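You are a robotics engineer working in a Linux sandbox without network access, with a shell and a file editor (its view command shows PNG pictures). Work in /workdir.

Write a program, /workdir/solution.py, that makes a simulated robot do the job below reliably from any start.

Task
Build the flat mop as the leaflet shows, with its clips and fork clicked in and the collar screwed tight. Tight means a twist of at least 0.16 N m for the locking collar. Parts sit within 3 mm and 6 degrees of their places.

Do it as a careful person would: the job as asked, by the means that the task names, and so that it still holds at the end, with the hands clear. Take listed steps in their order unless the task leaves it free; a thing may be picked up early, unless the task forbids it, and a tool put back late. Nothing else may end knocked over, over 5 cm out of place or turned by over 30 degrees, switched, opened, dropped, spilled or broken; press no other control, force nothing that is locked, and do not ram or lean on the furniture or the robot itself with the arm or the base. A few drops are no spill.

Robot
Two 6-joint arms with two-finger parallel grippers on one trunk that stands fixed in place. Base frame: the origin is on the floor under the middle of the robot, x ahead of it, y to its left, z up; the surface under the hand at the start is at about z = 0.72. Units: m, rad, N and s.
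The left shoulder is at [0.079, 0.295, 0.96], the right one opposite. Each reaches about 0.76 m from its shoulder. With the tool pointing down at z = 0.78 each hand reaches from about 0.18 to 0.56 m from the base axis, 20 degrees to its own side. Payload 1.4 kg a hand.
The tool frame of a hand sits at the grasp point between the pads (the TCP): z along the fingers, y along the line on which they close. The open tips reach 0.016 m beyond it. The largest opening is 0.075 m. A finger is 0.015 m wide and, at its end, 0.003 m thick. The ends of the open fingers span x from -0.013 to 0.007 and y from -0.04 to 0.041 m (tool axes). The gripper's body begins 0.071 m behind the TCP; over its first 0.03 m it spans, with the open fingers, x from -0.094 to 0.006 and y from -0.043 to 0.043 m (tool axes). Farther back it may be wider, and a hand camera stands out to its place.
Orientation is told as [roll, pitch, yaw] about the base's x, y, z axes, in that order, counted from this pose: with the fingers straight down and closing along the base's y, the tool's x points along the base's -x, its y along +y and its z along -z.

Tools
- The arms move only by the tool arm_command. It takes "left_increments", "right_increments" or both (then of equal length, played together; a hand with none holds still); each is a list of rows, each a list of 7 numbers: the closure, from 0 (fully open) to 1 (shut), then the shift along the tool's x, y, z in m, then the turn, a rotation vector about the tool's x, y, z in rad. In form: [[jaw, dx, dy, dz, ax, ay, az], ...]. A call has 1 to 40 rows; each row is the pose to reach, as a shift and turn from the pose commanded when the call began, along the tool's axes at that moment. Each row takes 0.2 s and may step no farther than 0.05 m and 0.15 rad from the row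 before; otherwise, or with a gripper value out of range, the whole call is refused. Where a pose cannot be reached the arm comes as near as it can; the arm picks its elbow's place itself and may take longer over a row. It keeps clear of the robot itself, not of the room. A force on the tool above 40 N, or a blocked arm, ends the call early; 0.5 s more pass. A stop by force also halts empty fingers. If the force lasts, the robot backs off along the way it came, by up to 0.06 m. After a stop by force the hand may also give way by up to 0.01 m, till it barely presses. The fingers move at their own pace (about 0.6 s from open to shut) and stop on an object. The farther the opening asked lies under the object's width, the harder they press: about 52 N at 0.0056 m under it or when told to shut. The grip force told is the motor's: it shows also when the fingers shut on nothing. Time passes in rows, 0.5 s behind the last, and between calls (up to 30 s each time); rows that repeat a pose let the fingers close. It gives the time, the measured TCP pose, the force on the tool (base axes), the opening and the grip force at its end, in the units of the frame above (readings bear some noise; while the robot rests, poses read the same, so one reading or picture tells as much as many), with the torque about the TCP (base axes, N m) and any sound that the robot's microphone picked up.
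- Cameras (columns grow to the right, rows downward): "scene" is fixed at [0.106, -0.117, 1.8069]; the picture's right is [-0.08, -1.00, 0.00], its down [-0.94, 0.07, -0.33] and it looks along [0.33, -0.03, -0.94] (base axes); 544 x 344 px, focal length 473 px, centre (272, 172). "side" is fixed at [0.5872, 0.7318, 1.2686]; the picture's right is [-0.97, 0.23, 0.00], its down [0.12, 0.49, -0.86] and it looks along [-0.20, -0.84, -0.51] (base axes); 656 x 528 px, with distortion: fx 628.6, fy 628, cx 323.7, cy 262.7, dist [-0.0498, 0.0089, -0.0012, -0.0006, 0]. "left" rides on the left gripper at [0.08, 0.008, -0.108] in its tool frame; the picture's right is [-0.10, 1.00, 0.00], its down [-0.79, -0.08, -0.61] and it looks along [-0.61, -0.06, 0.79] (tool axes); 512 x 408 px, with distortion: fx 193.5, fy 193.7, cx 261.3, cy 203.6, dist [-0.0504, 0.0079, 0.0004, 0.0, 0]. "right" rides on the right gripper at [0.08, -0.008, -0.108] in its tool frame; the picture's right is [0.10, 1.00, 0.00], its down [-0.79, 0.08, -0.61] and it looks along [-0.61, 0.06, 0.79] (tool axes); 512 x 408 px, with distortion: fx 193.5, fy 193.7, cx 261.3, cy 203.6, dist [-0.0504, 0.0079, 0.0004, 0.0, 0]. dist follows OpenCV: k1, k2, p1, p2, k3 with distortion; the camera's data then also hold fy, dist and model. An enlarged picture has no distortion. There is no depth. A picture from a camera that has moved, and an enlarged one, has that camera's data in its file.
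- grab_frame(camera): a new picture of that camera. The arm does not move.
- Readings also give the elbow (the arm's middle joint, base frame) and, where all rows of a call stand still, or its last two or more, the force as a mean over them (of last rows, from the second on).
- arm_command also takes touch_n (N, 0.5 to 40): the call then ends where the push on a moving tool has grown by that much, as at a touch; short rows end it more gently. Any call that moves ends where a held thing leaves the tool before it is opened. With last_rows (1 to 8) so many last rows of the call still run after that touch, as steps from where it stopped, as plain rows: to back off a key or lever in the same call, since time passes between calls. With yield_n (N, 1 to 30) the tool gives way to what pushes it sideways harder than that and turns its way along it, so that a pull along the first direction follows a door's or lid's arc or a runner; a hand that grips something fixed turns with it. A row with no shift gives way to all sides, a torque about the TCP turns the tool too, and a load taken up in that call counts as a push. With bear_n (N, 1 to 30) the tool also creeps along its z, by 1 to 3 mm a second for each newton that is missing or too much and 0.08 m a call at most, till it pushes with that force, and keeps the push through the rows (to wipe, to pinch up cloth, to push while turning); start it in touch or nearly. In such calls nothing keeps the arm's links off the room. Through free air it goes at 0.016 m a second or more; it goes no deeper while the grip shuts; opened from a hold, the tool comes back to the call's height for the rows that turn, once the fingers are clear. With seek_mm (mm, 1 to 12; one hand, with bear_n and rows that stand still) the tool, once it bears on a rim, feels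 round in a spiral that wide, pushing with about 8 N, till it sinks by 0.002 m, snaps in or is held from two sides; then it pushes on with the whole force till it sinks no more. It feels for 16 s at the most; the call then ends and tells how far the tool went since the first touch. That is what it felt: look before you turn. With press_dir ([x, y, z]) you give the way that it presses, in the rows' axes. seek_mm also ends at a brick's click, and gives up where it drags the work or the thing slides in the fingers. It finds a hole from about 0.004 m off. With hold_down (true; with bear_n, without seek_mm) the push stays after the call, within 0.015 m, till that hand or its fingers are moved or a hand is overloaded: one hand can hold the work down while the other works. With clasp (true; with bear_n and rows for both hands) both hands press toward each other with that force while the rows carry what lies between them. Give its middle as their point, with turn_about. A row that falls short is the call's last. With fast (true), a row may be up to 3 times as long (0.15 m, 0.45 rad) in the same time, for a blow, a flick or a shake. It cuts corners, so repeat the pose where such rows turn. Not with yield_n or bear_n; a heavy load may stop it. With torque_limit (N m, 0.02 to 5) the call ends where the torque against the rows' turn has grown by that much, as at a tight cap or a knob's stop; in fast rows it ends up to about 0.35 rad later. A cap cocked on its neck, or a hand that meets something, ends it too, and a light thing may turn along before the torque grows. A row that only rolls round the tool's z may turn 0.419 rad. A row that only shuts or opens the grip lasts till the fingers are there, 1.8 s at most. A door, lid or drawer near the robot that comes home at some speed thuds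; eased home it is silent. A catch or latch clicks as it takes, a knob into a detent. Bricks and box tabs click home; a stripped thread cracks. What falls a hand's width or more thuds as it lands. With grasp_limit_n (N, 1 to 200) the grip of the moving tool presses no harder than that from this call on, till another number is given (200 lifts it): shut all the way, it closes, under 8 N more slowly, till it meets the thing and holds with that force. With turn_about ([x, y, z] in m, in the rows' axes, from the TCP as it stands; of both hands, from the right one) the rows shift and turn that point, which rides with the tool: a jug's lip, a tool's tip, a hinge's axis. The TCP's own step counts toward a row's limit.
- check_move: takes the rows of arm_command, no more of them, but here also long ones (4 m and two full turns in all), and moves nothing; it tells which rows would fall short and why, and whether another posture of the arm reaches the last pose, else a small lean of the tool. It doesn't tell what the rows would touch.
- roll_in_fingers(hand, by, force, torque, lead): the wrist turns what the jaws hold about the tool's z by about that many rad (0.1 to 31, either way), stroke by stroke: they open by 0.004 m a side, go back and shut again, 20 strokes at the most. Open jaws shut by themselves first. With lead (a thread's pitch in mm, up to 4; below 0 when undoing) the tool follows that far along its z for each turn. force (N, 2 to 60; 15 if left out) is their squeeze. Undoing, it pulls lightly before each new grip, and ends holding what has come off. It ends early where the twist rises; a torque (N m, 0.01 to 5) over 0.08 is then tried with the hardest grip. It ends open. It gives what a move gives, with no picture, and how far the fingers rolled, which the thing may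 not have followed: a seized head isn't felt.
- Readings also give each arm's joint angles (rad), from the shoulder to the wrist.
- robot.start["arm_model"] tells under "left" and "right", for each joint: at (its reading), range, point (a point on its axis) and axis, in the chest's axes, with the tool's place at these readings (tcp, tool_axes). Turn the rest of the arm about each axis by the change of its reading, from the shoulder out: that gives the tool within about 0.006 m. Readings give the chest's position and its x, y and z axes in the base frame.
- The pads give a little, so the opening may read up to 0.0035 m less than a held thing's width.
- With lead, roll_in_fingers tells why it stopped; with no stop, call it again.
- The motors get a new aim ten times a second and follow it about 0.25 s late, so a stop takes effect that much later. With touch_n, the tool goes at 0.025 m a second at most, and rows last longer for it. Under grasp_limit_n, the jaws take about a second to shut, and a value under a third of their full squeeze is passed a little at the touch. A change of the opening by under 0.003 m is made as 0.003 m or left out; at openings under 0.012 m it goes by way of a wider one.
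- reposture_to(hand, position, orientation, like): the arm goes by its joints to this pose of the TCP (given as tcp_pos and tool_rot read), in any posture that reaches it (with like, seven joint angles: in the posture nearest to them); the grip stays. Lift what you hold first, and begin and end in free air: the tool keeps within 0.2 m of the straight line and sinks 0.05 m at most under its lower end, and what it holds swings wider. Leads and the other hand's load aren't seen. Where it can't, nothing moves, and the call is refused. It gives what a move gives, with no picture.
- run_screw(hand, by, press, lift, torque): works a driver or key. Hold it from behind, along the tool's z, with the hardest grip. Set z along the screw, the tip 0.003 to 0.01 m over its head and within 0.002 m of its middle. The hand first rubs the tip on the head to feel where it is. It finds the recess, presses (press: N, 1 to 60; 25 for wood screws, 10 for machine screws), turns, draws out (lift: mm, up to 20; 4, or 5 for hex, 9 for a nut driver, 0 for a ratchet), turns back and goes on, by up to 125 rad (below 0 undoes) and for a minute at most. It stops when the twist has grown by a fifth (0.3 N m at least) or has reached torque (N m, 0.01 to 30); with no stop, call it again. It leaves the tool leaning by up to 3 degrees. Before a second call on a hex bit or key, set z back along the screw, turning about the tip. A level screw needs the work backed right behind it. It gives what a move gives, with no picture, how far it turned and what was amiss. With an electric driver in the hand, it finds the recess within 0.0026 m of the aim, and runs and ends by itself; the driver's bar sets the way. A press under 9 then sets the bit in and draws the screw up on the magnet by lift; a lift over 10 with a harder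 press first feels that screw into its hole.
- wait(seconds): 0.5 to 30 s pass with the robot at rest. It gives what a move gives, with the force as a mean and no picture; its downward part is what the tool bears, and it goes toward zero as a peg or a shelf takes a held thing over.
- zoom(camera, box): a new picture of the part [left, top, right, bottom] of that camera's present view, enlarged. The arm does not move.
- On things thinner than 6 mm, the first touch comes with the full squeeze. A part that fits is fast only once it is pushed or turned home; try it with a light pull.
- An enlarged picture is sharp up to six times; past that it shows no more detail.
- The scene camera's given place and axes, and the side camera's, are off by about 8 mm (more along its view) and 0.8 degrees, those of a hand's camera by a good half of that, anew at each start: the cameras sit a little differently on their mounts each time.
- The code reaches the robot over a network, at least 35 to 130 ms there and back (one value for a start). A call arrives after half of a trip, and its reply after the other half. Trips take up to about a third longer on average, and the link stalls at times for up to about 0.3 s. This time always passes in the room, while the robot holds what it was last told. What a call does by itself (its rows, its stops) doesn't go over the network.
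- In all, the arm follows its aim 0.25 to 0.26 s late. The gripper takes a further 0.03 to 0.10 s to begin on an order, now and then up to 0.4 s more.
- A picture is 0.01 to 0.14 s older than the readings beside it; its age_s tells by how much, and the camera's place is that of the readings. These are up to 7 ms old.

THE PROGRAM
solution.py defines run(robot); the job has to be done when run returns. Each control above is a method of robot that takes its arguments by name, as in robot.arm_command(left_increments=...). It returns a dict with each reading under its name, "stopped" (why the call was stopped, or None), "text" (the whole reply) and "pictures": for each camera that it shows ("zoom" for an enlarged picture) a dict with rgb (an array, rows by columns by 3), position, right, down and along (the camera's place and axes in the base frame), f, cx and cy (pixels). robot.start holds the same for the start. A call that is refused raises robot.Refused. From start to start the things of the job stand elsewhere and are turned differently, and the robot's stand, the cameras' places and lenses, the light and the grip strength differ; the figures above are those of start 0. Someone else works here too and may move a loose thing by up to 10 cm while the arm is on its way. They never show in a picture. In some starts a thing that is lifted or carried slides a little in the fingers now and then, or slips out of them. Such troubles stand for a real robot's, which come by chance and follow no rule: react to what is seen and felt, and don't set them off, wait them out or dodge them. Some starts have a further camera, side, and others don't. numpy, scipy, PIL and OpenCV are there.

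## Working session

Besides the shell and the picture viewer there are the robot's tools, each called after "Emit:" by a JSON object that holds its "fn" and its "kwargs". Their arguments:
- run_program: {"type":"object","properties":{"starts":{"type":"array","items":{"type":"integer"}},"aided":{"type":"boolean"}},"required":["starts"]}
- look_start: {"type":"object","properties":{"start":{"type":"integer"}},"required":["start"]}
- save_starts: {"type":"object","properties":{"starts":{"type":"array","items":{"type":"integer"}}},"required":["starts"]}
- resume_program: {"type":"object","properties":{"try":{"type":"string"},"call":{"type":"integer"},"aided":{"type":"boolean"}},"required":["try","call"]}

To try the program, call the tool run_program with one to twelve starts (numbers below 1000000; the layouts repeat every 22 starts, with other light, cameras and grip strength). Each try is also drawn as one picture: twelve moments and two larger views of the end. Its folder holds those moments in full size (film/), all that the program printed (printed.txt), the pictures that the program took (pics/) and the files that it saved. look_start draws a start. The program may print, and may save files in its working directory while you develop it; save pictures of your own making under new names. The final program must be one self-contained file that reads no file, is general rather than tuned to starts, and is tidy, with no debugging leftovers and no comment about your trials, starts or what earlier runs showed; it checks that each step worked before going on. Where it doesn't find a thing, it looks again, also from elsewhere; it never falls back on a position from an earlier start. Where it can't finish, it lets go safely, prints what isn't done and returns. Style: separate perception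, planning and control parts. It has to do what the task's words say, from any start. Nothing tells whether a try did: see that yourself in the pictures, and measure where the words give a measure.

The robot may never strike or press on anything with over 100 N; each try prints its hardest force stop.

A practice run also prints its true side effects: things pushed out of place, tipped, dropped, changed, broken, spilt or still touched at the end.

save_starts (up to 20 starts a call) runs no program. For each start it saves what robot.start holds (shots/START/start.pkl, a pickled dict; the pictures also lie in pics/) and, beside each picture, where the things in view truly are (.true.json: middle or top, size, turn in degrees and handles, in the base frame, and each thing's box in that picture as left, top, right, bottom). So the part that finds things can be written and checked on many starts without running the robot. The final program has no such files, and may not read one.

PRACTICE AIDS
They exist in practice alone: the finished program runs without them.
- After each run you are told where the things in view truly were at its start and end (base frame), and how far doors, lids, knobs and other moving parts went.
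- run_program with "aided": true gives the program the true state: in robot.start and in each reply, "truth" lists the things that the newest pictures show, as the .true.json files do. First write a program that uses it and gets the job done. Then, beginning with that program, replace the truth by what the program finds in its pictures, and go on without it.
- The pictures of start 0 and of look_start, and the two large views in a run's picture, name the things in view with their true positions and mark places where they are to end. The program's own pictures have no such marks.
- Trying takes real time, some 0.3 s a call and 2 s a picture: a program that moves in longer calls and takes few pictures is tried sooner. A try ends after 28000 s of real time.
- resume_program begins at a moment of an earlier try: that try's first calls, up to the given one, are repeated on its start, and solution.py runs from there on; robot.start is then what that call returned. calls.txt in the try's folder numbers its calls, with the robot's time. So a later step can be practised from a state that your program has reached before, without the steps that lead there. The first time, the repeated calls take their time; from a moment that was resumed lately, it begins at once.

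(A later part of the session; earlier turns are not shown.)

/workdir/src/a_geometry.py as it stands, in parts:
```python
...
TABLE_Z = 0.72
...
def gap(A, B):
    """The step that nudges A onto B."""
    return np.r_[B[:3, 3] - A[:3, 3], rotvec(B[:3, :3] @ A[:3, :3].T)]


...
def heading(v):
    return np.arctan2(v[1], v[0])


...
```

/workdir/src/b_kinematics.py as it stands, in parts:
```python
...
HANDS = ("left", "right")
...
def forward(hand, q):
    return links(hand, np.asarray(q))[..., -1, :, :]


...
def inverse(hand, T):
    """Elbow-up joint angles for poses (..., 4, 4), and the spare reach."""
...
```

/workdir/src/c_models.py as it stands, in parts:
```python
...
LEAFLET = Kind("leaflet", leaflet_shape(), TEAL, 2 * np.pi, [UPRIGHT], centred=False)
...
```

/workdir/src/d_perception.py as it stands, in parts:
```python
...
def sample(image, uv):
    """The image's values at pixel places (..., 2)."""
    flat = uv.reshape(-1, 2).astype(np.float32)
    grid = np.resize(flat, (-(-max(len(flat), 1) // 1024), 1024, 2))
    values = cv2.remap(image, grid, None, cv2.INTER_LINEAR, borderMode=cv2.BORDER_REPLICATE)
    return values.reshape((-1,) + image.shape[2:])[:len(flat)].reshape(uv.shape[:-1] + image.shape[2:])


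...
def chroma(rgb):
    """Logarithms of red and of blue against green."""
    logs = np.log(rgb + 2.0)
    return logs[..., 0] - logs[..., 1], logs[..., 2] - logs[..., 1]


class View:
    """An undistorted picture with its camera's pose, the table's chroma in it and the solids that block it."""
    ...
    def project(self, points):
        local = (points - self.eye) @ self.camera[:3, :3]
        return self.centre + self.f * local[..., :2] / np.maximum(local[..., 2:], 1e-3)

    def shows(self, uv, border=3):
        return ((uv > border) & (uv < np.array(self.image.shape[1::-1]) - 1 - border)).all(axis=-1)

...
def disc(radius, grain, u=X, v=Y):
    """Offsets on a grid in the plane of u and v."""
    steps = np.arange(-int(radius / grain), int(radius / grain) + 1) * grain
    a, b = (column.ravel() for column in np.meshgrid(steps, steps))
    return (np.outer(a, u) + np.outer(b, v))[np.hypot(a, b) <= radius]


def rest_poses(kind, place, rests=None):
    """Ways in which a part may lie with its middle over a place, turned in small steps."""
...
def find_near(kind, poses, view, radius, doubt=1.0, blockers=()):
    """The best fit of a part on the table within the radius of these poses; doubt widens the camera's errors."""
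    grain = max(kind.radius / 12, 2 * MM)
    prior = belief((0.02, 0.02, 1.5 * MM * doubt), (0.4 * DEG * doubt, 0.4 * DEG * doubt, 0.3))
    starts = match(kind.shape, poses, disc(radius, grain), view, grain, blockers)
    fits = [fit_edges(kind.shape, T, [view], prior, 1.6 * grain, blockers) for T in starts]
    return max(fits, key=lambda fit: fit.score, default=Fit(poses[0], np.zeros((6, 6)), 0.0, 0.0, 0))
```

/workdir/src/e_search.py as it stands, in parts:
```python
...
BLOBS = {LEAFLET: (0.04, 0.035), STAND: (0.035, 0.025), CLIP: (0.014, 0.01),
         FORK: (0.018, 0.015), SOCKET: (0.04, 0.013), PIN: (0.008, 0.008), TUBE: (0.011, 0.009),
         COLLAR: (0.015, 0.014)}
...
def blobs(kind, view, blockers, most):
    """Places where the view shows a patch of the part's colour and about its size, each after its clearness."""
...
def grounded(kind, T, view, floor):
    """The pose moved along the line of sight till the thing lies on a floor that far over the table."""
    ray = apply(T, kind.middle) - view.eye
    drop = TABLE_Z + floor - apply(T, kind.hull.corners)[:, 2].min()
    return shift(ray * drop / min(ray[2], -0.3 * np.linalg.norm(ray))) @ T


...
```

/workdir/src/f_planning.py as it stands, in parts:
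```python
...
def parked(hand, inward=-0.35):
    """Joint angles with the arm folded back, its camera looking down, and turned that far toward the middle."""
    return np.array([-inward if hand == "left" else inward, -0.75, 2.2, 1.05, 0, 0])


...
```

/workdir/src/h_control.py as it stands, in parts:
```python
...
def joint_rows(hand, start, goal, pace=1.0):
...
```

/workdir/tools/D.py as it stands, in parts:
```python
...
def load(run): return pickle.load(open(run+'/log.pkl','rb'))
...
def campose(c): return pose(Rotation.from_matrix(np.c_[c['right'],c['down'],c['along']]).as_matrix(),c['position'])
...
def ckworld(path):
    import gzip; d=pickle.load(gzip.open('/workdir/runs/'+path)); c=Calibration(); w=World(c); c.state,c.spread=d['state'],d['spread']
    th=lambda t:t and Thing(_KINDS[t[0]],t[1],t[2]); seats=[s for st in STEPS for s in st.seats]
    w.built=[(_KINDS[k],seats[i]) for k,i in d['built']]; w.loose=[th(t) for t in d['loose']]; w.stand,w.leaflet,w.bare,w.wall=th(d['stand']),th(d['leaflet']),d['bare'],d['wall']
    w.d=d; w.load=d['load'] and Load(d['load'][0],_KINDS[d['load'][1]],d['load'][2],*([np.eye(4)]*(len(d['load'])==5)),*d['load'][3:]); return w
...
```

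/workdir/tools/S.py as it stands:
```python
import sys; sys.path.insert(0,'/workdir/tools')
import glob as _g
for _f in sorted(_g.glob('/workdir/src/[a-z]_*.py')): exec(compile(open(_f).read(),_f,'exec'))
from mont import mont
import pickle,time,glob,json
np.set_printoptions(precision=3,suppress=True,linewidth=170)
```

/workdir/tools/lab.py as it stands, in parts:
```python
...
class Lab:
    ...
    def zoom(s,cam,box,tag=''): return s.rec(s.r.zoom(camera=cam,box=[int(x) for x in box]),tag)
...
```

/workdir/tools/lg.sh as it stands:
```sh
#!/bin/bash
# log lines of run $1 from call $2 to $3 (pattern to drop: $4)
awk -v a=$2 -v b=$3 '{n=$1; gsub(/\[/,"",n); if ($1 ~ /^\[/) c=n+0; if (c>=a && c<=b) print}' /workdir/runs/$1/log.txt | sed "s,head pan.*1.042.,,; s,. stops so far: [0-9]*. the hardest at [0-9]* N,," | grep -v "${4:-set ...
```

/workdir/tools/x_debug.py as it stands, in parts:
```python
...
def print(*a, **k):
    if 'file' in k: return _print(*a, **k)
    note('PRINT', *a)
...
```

```bash
cd /workdir; grep "EXP" runs/029_start10/log.txt runs/030_start8/log.txt -h | sed 's/  */ /g; s/\[ /[/g' | cut -c1-200; tools/lg.sh 029_start10 440 460 | tail -22
```

```text
[452 7s] EXP (0, 0.7) from [2.02 -1.78 12.97] to [4.61 -2.64 12.19] F [1. 0.36 -0.8 ] seen [4.23 -4.08 12.46]
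[401 3s] EXP (0, 0.7) from [-4.53 0.03 0.83] to [5.96 0.01 0.47] F [0.5 -2.2 -0.49] seen [5.22 0.07 -0.38]
[428 5s] EXP (0, 1.4) from [-4.55 -0.42 1.41] to [5.8 -0.33 1.58] F [0.2 -1.5 -0.79] seen [5.39 -0.15 0.93]
[446 7s] EXP (0, 2.1) from [-4.73 0.24 1.96] to [6.59 0.27 1.72] F [0.9 -1.5 1.41] seen [5.59 0.24 1.12]
[465 8s] EXP (0, 0) from [-2.84 -0.32 0.03] to [2.5 -0.21 0.06] F [1.9 -1.61 -2. ] seen [1.06 -0.07 -0.43]
[484 10s] EXP (0, -0.7) from [-3.42 0.68 -0.76] to [0.75 0.7 -1.9 ] F [2.59 -3.8 0.81] seen [-0.49 0.7 -2.68]
[510 13s] EXP (0, -1.4) from [-5. -0.71 -2.42] to [0.54 -0.48 -3.32] F [3.39 -2.21 -0.5 ] seen [-0.5 -0.45 -4.07]
[530 14s] EXP (0, 2.8) from [-4.32 -0.26 2.85] to [4.14 0.37 1.67] F [1.3 -2.3 -0.4] seen [3.43 0.39 0.93]
[549 16s] EXP (0.8, 0.7) from [-3.5 0.82 0.52] to [5.34 0.57 1.03] F [1.01 2.5 1.6 ] seen [4.47 0.71 0.47]
[567 18s] EXP (-0.8, 0.7) from [-3.32 -0.66 0.88] to [4.12 -0.48 0.44] F [0.6 -0.6 0.2] seen [3.39 -0.41 0.02]
[590 20s] EXP (1.6, 0.7) from [-4.52 2.71 -0.09] to [0.64 2.16 0.16] F [2.4 -0.81 -0.8 ] seen [-0.49 2.19 -0.89]
[609 21s] EXP (-1.6, 0.7) from [-4.72 -1.64 0.9 ] to [6.12 -0.06 0.74] F [-0.3 -2.8 -0.4] seen [5.18 -0.02 0.04]
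[443] plate 0.63 0.83 n268 err [-10.3 0.5 -0.2] true [0.435, -0.162, 0.729] yaw 30.0 tilt 0 yaw 29.3
[443] line 4 [4.15 -1.2 12.84] [0.38 -1.55 -0.74]
[451] slid? 0.862 0.962 [1.15 0. -1.73] -0.940
[451] load 0.92 0.96 n24 [0.23 0.04 -0.39 -0.02 -0.2 0.04] err [-6.2 4.6 -9.5] true [0.387, -0.194, 0.784] yaw -150.0 tilt 16
[452] plate 0.69 0.83 n260 err [-10.8 2.1 -0.4] true [0.435, -0.162, 0.729] yaw 30.0 tilt 0 yaw 29.6
[452] EXP (0, 0.7) from [2.02 -1.78 12.97] to [4.61 -2.64 12.19] F [1. 0.36 -0.8] seen [4.23 -4.08 12.46]
[454] Traceback (most recent call last):
 File "solution.py", line 2665, in run
 try: f(robot)
 ~^^^^^^^
 File "solution.py", line 2707, in run
 visit = plan_place(w.world, step, w.load)
 File "solution.py", line 1621, in plan_place
 return Transfer(load.kind, stations, spaces_for(world), grasps).first_visit(held=(HANDS.index(load.hand), 0))
 ~~~~~~~~~~~~~~~~~~~~~~~~~~~~~~~~~~~~~~~~~~~~~~~~~~~~~~~~~~~~~~~~~~~~^^^^^^^^^^^^^^^^^^^^^^^^^^^^^^^^^^
 File "solution.py", line 2629, in _first_logged
 v = _first(self, *a, **k)
 File "solution.py", line 1589, in first_visit
 raise Trouble("no way to the seat was found")
<run_path>.Trouble: no way to the seat was found

[454] END
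```

```bash
cd /workdir; tools/lg.sh 029_start10 400 444 "CHECKP" 150 | head -60
```

```text
[407] plan r41 cost 1.791 at [0.39 -0.18 0.77] spare 103
[407] plan r41 cost 1.791 at [0.39 -0.18 0.77] spare 103
[409] settle [-0.3 -0.91 -0.4]
[410] slid? 0.515 0.746 [0.8 0.14 6.57] 21.267
[410] load 0.80 0.96 n24 [0.8 0.14 6.57 0.03 21.27 0.01] err [-7.6 3.7 -10.9] true [0.376, -0.199, 0.757] yaw -151.0 tilt 4
[411] plate 0.71 0.85 n210 err [-8.8 2.3 0.] true [0.435, -0.162, 0.729] yaw 30.0 tilt 0 yaw 29.5
[411] line 0 [-9.78 -2.85 -28.34] [10.43 -18.57 0.49]
[412] settle [-1.82 -2.76 -9.93]
[413] settle [-3.03 -3.13 -8.51]
[414] settle [-1.85 -3.01 -3.89]
[415] settle [-1.76 -2.9 -0.79]
[416] settle [-0.64 -2.65 2.71]
[417] settle [0.56 -2.21 6.5]
[418] slid? 0.864 0.702 [1.2 0. -1.69] 0.125
[418] load 0.92 0.96 n24 [0.14 0.04 -0.27 -0.02 -0.19 0.02] err [-5.2 3. -11.2] true [0.379, -0.195, 0.781] yaw -150.0 tilt 15
[419] plate 0.64 0.85 n244 err [-10. 0.1 -1.4] true [0.435, -0.162, 0.729] yaw 30.0 tilt 0 yaw 29.3
[419] line 1 [1.1 -0.98 8.19] [0.74 -2.19 -0.56]
[420] settle [1.14 -0.09 9.89]
[421] settle [0.72 0.84 10.34]
[422] settle [1.28 0.51 10.77]
[423] settle [2.38 0.93 13.08]
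[424] settle [2.65 1.52 13.27]
[425] settle [2.85 1.35 13.61]
[426] slid? 0.935 0.975 [1.18 0. -1.79] -0.933
[426] load 1.00 0.96 n24 [0.18 0.03 -0.32 -0.01 -0.18 0.01] err [-5.9 3.5 -9.8] true [0.381, -0.194, 0.785] yaw -150.0 tilt 16
[427] plate 0.65 0.85 n267 err [-10.4 0.5 -0.7] true [0.435, -0.162, 0.729] yaw 30.0 tilt 0 yaw 29.4
[427] line 2 [3.25 -0.61 13.38] [0.39 -1.41 -0.74]
[428] settle [2.6 1.11 12.78]
[429] settle [2.6 1.11 12.78]
[430] settle [2.6 1.11 12.78]
[431] settle [2.6 1.11 12.78]
[432] settle [4.01 0.73 13.05]
[433] settle [3.73 1.14 12.95]
[434] slid? 0.916 0.962 [1.29 -0. -1.96] -0.997
[434] load 0.98 0.96 n24 [0.21 0. -0.37 0.01 -0.18 -0.03] err [-5.3 3.6 -10.] true [0.381, -0.194, 0.785] yaw -150.0 tilt 16
[435] plate 0.64 0.82 n265 err [-10.3 0.6 -0.6] true [0.435, -0.162, 0.729] yaw 30.0 tilt 0 yaw 29.4
[435] line 3 [3.6 -0.89 13.01] [0.42 -1.5 -0.74]
[436] settle [3.53 1.01 13.02]
[437] settle [3.63 1.01 13.02]
[438] settle [4.01 1.05 13.07]
[439] settle [4.04 1.07 13.14]
[440] settle [4.17 0.85 13.12]
[441] settle [4.17 0.85 13.12]
[442] slid? 0.935 0.975 [1.12 0.01 -1.72] -0.910
[442] load 1.00 0.96 n24 [0.18 0.02 -0.35 0. -0.19 -0.01] err [-5.7 3.5 -9.8] true [0.382, -0.194, 0.785] yaw -150.0 tilt 16
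[443] plate 0.63 0.83 n268 err [-10.3 0.5 -0.2] true [0.435, -0.162, 0.729] yaw 30.0 tilt 0 yaw 29.3
[443] line 4 [4.15 -1.2 12.84] [0.38 -1.55 -0.74]
[444] settle [4.27 1.01 12.15]
```

```bash
cd /workdir; tools/lg.sh 027_start9 0 108 "settle\|cmd .*| $\|CHECKP\|PRINT\|search\|fingertips" 200 | grep -v "plate 0" | head -40; python - <<'E'
import cv2,numpy as np
a=cv2.imread('/workdir/runs/027_start9/pics/000_scene.png'); b=cv2.imread('/workdir/runs/027_start9/pics/003_zoom.png') 
import glob; print(sorted(glob.glob('/workdir/runs/027_start9/pics/*.png'))[:8])
b=cv2.imread(sorted(glob.glob('/workdir/runs/027_start9/pics/*zoom.png'))[0])
cv2.imwrite('/workdir/view/a.png',cv2.resize(b,None,fx=1.8,fy=1.8))
E
```

```text
[13] plate 1.00 0.99 n121 err [-9.8 -8.5 -8.9] true [0.349, -0.416, 0.729] yaw -74.0 tilt 0 yaw 105.9
[35] plate 1.00 0.97 n378 err [-3.8 -4.8 3.9] true [0.349, -0.416, 0.729] yaw -74.0 tilt 0 yaw 106.5
[44] plate 1.00 0.99 n161 err [5.2 2.3 -0.6] true [0.349, -0.416, 0.729] yaw -74.0 tilt 0 yaw 105.9
[52] found tube 0.650 [0.54 -0.51 0.83] err [4.6 3.8 0.4] true [0.538, -0.509, 0.834] yaw -92.0 tilt 0
[52] found clip 0.709 [0.54 -0.17 0.73] err [3.6 3.5 -0.7] true [0.54, -0.169, 0.73] yaw 156.0 tilt 0
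[52] found clip 0.665 [0.37 -0.18 0.73] err [4.2 2.9 -0.7] true [0.366, -0.18, 0.73] yaw 18.0 tilt 0
[52] found clip 0.619 [0.63 -0.26 0.73] err [4.7 4.1 -0.7] true [0.621, -0.262, 0.73] yaw 28.0 tilt 0
[52] found clip 0.612 [0.35 -0.1 0.73] err [3.2 2.1 -0.7] true [0.349, -0.102, 0.73] yaw 5.0 tilt 0
[52] found collar 0.705 [0.59 -0.41 0.73] err [4.5 3. 0.7] true [0.589, -0.41, 0.733] yaw 11.0 tilt 0
[52] found pin 0.804 [0.48 -0.39 0.73] err [4.8 2.8 -0.1] true [0.479, -0.39, 0.728] yaw -84.0 tilt 0
[52] found fork 0.659 [0.56 0.06 0.74] err [1.6 1.2 1.1] true [0.559, 0.054, 0.736] yaw -9.0 tilt 90
[52] found socket 0.653 [0.54 -0.32 0.76] err [4.5 3.7 0.1] true [0.532, -0.322, 0.759] yaw -126.0 tilt 0
[52] found stand 0.823 [0.54 -0.51 0.75] err [5.3 3.3 0.4] true [0.538, -0.509, 0.745] yaw -92.0 tilt 0
[52] found leaflet 0.307 [0.33 -0.47 0.89] 
[52] wall -0.825
[54] thing 0.95 0.97 n87 clip err [9.4 1.5 -0.4] true [0.54, -0.169, 0.73] yaw 156.0 tilt 0 yaw 9.7
[57] thing 0.85 0.94 n86 clip err [5.6 1.2 -1.1] true [0.366, -0.18, 0.73] yaw 18.0 tilt 0 yaw -8.8
[60] thing 0.98 0.97 n88 clip err [10.8 -4.8 -0.5] true [0.621, -0.262, 0.73] yaw 28.0 tilt 0 yaw 6.9
[63] thing 0.96 0.96 n85 clip err [5.8 4.7 -0.6] true [0.349, -0.102, 0.73] yaw 5.0 tilt 0 yaw -6.5
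[63] TROUBLE no hand can take the clip
[68] plate 1.00 0.99 n168 err [4.4 2. -1.4] true [0.349, -0.416, 0.729] yaw -74.0 tilt 0 yaw 106.0
[76] found tube 0.650 [0.54 -0.51 0.83] err [3.1 3.9 0.8] true [0.538, -0.509, 0.834] yaw -92.0 tilt 0
[76] found clip 0.660 [0.37 -0.18 0.73] err [3.7 2.2 -0.7] true [0.366, -0.18, 0.73] yaw 18.0 tilt 0
[76] found clip 0.630 [0.54 -0.17 0.73] err [2.6 2.7 -0.7] true [0.54, -0.169, 0.73] yaw 156.0 tilt 0
[76] found clip 0.625 [0.35 -0.1 0.73] err [2.8 1.7 -0.7] true [0.349, -0.102, 0.73] yaw 5.0 tilt 0
[76] found clip 0.598 [0.62 -0.26 0.73] err [4. 3.5 -0.7] true [0.621, -0.262, 0.73] yaw 28.0 tilt 0
[76] found collar 0.662 [0.59 -0.41 0.73] err [3.4 2.4 0.6] true [0.589, -0.41, 0.733] yaw 11.0 tilt 0
[76] found pin 0.813 [0.48 -0.39 0.73] err [3.8 2.2 -0.1] true [0.479, -0.39, 0.728] yaw -84.0 tilt 0
[76] found fork 0.658 [0.56 0.05 0.74] err [1.1 0.2 1.2] true [0.559, 0.054, 0.736] yaw -9.0 tilt 90
[76] found socket 0.632 [0.53 -0.32 0.76] err [2.5 2.4 0.2] true [0.532, -0.322, 0.759] yaw -126.0 tilt 0
[76] found stand 0.834 [0.54 -0.51 0.75] err [3.9 2.7 0.8] true [0.538, -0.509, 0.745] yaw -92.0 tilt 0
[76] found leaflet 0.307 [0.33 -0.47 0.89] 
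[76] wall -0.825
[78] thing 0.90 0.97 n78 clip err [6. 4.1 -0.2] true [0.366, -0.18, 0.73] yaw 18.0 tilt 0 yaw -6.0
[81] thing 0.97 0.96 n87 clip err [4.3 -2.4 0.] true [0.54, -0.169, 0.73] yaw 156.0 tilt 0 yaw 13.8
[84] thing 0.88 0.96 n82 clip err [5.4 4. 0.1] true [0.349, -0.102, 0.73] yaw 5.0 tilt 0 yaw -6.2
[87] thing 0.93 0.94 n89 clip err [15.8 -1.3 -1.2] true [0.621, -0.262, 0.73] yaw 28.0 tilt 0 yaw -3.7
[87] TROUBLE no hand can take the clip
[92] plate 1.00 0.99 n165 err [4.8 1.9 -0.7] true [0.349, -0.416, 0.729] yaw -74.0 tilt 0 yaw 105.9
[100] found tube 0.650 [0.54 -0.51 0.83] err [3.8 3.2 0.4] true [0.538, -0.509, 0.834] yaw -92.0 tilt 0
['/workdir/runs/027_start9/pics/000_left.png', '/workdir/runs/027_start9/pics/000_right.png', '/workdir/runs/027_start9/pics/000_scene.png', '/workdir/runs/027_start9/pics/000_side.png', '/workdir/runs/027_start9/pics/004_zoom.png', '/workdir/runs/027_start9/pics/005_zoom.png', '/workdir/runs/027_start9/pics/007_zoom.png', '/workdir/runs/027_start9/pics/008_zoom.png'][ WARN:0@0.018] global loadsave.cpp:275 findDecoder imread_('/workdir/runs/027_start9/pics/003_zoom.png'): can't open/read file: check file path/integrity
```

View /workdir/view/a.png

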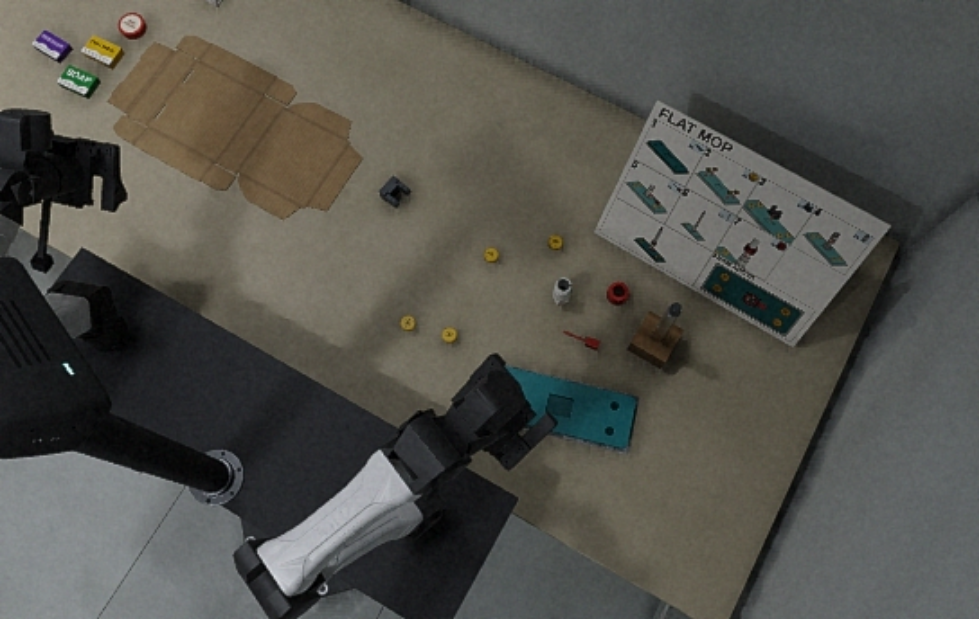

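```bash
cd /workdir; ls shots | tr '\n' ' '; cat > /tmp/a.py <<'E'
from D import *
def wide_of(f):
    j=json.load(open(f[:-3]+'json')); rgb=cv2.imread(f)[...,::-1].copy()
    v=View(rgb,campose(j),j['f'],(j['cx']-.5,j['cy']-.5),(0,0)); v.rgb=rgb
    uv=v.project(disc(0.2,0.01)+(0.45,-0.1,TABLE_Z)); v.table_chroma=np.median(chroma(sample(v.image,uv[v.shows(uv)])),axis=1); return v
fs=['/workdir/runs/027_start9/pics/004_zoom.png']+sorted(glob.glob('/workdir/shots/*/pics/*scene.png'),key=lambda f:int(f.split('/')[3]))
for f in fs:
    v=wide_of(f); t0=time.time(); out=[]
    for r,p in blobs(LEAFLET,v,[],4):
        fit=find_near(LEAFLET,rest_poses(LEAFLET,p,1),v,0.01+0.45*BLOBS[LEAFLET][1]+LEAFLET.radius/4,10); T=grounded(LEAFLET,fit.pose,v,0)
        out.append('(%.2f %.2f r%.2f s%.2f -> %.2f %.2f y%.0f)'%(p[0],p[1],r,fit.score,T[0,3],T[1,3],np.degrees(heading(T[:3,0]))))
    print(f.split('/')[3],' '.join(out),'%.0fs'%(time.time()-t0))
E
tools/py /tmp/a.py
```

```text
0 1 10 11 12 13 14 15 16 17 18 19 2 3 4 5 6 7 8 9 027_start9 (0.37 -0.52 r0.53 s0.34 -> 0.38 -0.44 y-163) (0.35 -0.39 r0.53 s0.27 -> 0.32 -0.48 y-168) (0.69 -0.61 r0.50 s0.81 -> 0.69 -0.64 y-3) (0.88 -0.39 r0.44 s0.32 -> 0.86 -0.37 y148) 1s
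0 (0.88 -0.49 r0.53 s0.19 -> 0.86 -0.47 y-165) (0.46 -0.18 r0.53 s0.28 -> 0.42 -0.07 y-136) (0.45 0.01 r0.53 s0.22 -> 0.48 -0.06 y0) (0.70 -0.47 r0.50 s0.73 -> 0.71 -0.51 y11) 1s
1 (0.50 0.01 r0.54 s0.25 -> 0.45 0.04 y94) (0.36 -0.01 r0.51 s0.26 -> 0.43 0.03 y94) (0.73 -0.51 r0.43 s0.74 -> 0.72 -0.54 y-1) (0.88 -0.31 r0.35 s0.26 -> 0.86 -0.31 y133) 1s
2 (0.39 -0.11 r0.53 s0.28 -> 0.36 -0.07 y159) (0.25 -0.07 r0.51 s0.34 -> 0.29 -0.11 y-110) (0.79 -0.65 r0.21 s0.28 -> 0.75 -0.61 y15) 0s
3 (0.48 -0.05 r0.53 s0.28 -> 0.46 -0.03 y-132) (0.31 -0.12 r0.53 s0.28 -> 0.34 -0.13 y-84) (0.77 -0.50 r0.51 s0.79 -> 0.77 -0.54 y2) (0.78 -0.57 r0.41 s0.79 -> 0.77 -0.54 y2) 1s
4 (0.30 -0.13 r0.53 s0.27 -> 0.35 -0.11 y174) (0.33 0.05 r0.53 s0.20 -> 0.27 0.04 y-163) (0.67 -0.58 r0.47 s0.15 -> 0.65 -0.49 y78) (0.65 -0.51 r0.43 s0.23 -> 0.61 -0.48 y79) 1s
5 (0.52 -0.09 r0.53 s0.29 -> 0.45 -0.07 y101) (0.35 -0.12 r0.52 s0.33 -> 0.43 -0.07 y101) (0.75 -0.46 r0.40 s0.75 -> 0.75 -0.49 y-0) (0.88 -0.26 r0.35 s0.27 -> 0.92 -0.20 y179) 1s
6 (0.42 -0.03 r0.53 s0.39 -> 0.38 -0.09 y-178) (0.41 -0.17 r0.50 s0.39 -> 0.40 -0.09 y-179) (0.79 -0.54 r0.41 s0.73 -> 0.79 -0.57 y-1) 0s
7 (0.35 -0.03 r0.53 s0.25 -> 0.40 -0.05 y46) (0.54 -0.03 r0.53 s0.24 -> 0.51 -0.01 y74) (0.80 -0.42 r0.28 s0.50 -> 0.82 -0.45 y15) (0.82 -0.49 r0.23 s0.46 -> 0.81 -0.45 y13) 1s
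8 (0.45 -0.19 r0.54 s0.29 -> 0.48 -0.13 y178) (0.47 0.00 r0.52 s0.26 -> 0.48 -0.06 y-173) (0.74 -0.55 r0.48 s0.79 -> 0.74 -0.58 y2) (0.75 -0.62 r0.40 s0.79 -> 0.74 -0.58 y2) 1s
9 (0.31 -0.35 r0.58 s0.29 -> 0.32 -0.40 y175) (0.37 -0.52 r0.53 s0.23 -> 0.35 -0.48 y-178) (0.69 -0.61 r0.51 s0.82 -> 0.69 -0.64 y-3) (0.88 -0.39 r0.44 s0.34 -> 0.86 -0.37 y148) 1s
10 (0.51 -0.12 r0.53 s0.31 -> 0.47 -0.13 y88) (0.34 -0.21 r0.53 s0.18 -> 0.41 -0.22 y-63) (0.70 -0.54 r0.51 s0.78 -> 0.69 -0.57 y-5) (0.69 -0.61 r0.44 s0.78 -> 0.69 -0.57 y-5) 1s
11 (0.56 -0.12 r0.54 s0.25 -> 0.47 -0.10 y111) (0.38 -0.13 r0.54 s0.26 -> 0.39 -0.13 y-79) 0s
12 (0.38 0.15 r0.54 s0.29 -> 0.39 0.10 y167) (0.33 -0.03 r0.53 s0.27 -> 0.38 0.01 y-14) (0.69 -0.31 r0.49 s0.79 -> 0.68 -0.34 y-9) (0.85 -0.33 r0.30 s0.13 -> 0.84 -0.34 y173) 1s
13 (0.42 -0.30 r0.65 s0.25 -> 0.44 -0.27 y120) (0.70 -0.54 r0.51 s0.77 -> 0.69 -0.58 y-8) (0.38 -0.14 r0.47 s0.28 -> 0.37 -0.13 y180) (0.69 -0.62 r0.44 s0.77 -> 0.69 -0.58 y-8) 1s
14 (0.38 -0.16 r0.53 s0.24 -> 0.35 -0.12 y-119) (0.35 0.03 r0.53 s0.24 -> 0.34 -0.07 y-123) (0.69 -0.56 r0.50 s0.77 -> 0.69 -0.60 y-2) (0.88 -0.57 r0.46 s0.18 -> 0.85 -0.57 y-158) 1s
15 (0.33 -0.31 r0.64 s0.25 -> 0.32 -0.30 y-118) (0.65 -0.69 r0.50 s0.80 -> 0.65 -0.73 y1) (0.65 -0.76 r0.42 s0.80 -> 0.65 -0.73 y1) (0.81 -0.67 r0.34 s0.18 -> 0.81 -0.70 y159) 1s
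16 (0.46 -0.19 r0.53 s0.23 -> 0.42 -0.18 y81) (0.46 -0.01 r0.53 s0.36 -> 0.49 -0.05 y179) (0.76 -0.51 r0.37 s0.73 -> 0.76 -0.54 y-3) (0.88 -0.43 r0.26 s0.22 -> 0.88 -0.39 y154) 1s
17 (0.34 -0.16 r0.53 s0.29 -> 0.38 -0.05 y-52) (0.40 0.02 r0.53 s0.35 -> 0.36 -0.07 y38) (0.73 -0.45 r0.37 s0.76 -> 0.74 -0.48 y7) (0.75 -0.52 r0.31 s0.77 -> 0.74 -0.48 y7) 1s
18 (0.40 -0.21 r0.54 s0.29 -> 0.41 -0.14 y169) (0.41 -0.12 r0.50 s0.26 -> 0.40 -0.14 y167) (0.72 -0.31 r0.46 s0.78 -> 0.72 -0.35 y-3) (0.88 -0.11 r0.40 s0.26 -> 0.81 -0.12 y-154) 1s
19 (0.47 -0.10 r0.52 s0.33 -> 0.43 -0.13 y-118) (0.29 -0.03 r0.52 s0.29 -> 0.32 -0.08 y-116) (0.80 -0.45 r0.49 s0.76 -> 0.81 -0.48 y14) (0.82 -0.52 r0.37 s0.76 -> 0.81 -0.48 y14) 1s
```

```bash
cd /workdir; tools/lg.sh 027_start9 101 106 "CHECKP" 420; tools/lg.sh 027_start9 170 173 "CHECKP" 420; grep -c "out of reach" runs/02[5-7]_*/log.txt
```

```text
[102] thing 0.93 0.95 n86 clip err [6.8 -1.1 -0.4] true [0.54, -0.169, 0.73] yaw 156.0 tilt 0 yaw -1.2
[105] PRINT Trouble: arm_command was refused: row 1 steps farther than a row can; nothing moved.
[105] TROUBLE arm_command was refused: row 1 steps farther than a row can; nothing moved
[170] thing 0.94 0.92 n87 clip err [5.6 1.4 0.9] true [0.54, -0.169, 0.73] yaw 156.0 tilt 0 yaw -5.8
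[173] PRINT Trouble: arm_command was refused: row 1 steps farther than a row can; nothing moved.
[173] TROUBLE arm_command was refused: row 1 steps farther than a row can; nothing moved
runs/025_start1/log.txt:0
runs/025_start2/log.txt:0
runs/025_start3/log.txt:0
runs/025_start4/log.txt:0
runs/025_start5/log.txt:0
runs/025_start6/log.txt:0
runs/026_start2/log.txt:0
runs/026_start6/log.txt:0
runs/027_start10/log.txt:0
runs/027_start7/log.txt:0
runs/027_start8/log.txt:0
runs/027_start9/log.txt:0
```

```bash
cd /workdir; sed -n 100,107p runs/027_start9/calls.txt; cat > /tmp/a.py <<'E'
from D import *
import gzip
d=pickle.load(gzip.open('/workdir/runs/027_start9/ck_105.pkl')); w=ckworld('027_start9/ck_105.pkl')
w=w[0] if isinstance(w,tuple) else w
for h in HANDS:
    q,s=inverse(h,d['aim'][h]); print(h,q,s,np.abs(forward(h,q)-d['aim'][h]).max())
h='right'
q=inverse(h,d['aim'][h])[0]
rows=joint_rows(h,q,parked(h)); print(len(rows), gap(d['aim'][h],rows[0]))
E
tools/py /tmp/a.py
```

```text
100 419.3 s arm_command
101 419.3 s zoom
102 448.4 s arm_command
103 450.3 s arm_command
104 454.6 s arm_command
105 454.7 s zoom
106 454.8 s zoom
107 459.9 s arm_command
left [ 0.351 -0.769  2.207  1.044 -0.015 -0.047] 0.19119309049720198 3.3306690738754696e-16
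right [-0.885 -0.679  2.087  1.528 -0.047 -0.615] 0.20476641896760206 2.220446049250313e-16
6 [ 0.013 -0.002 -0.002 -0.028 -0.038 -0.008]
```

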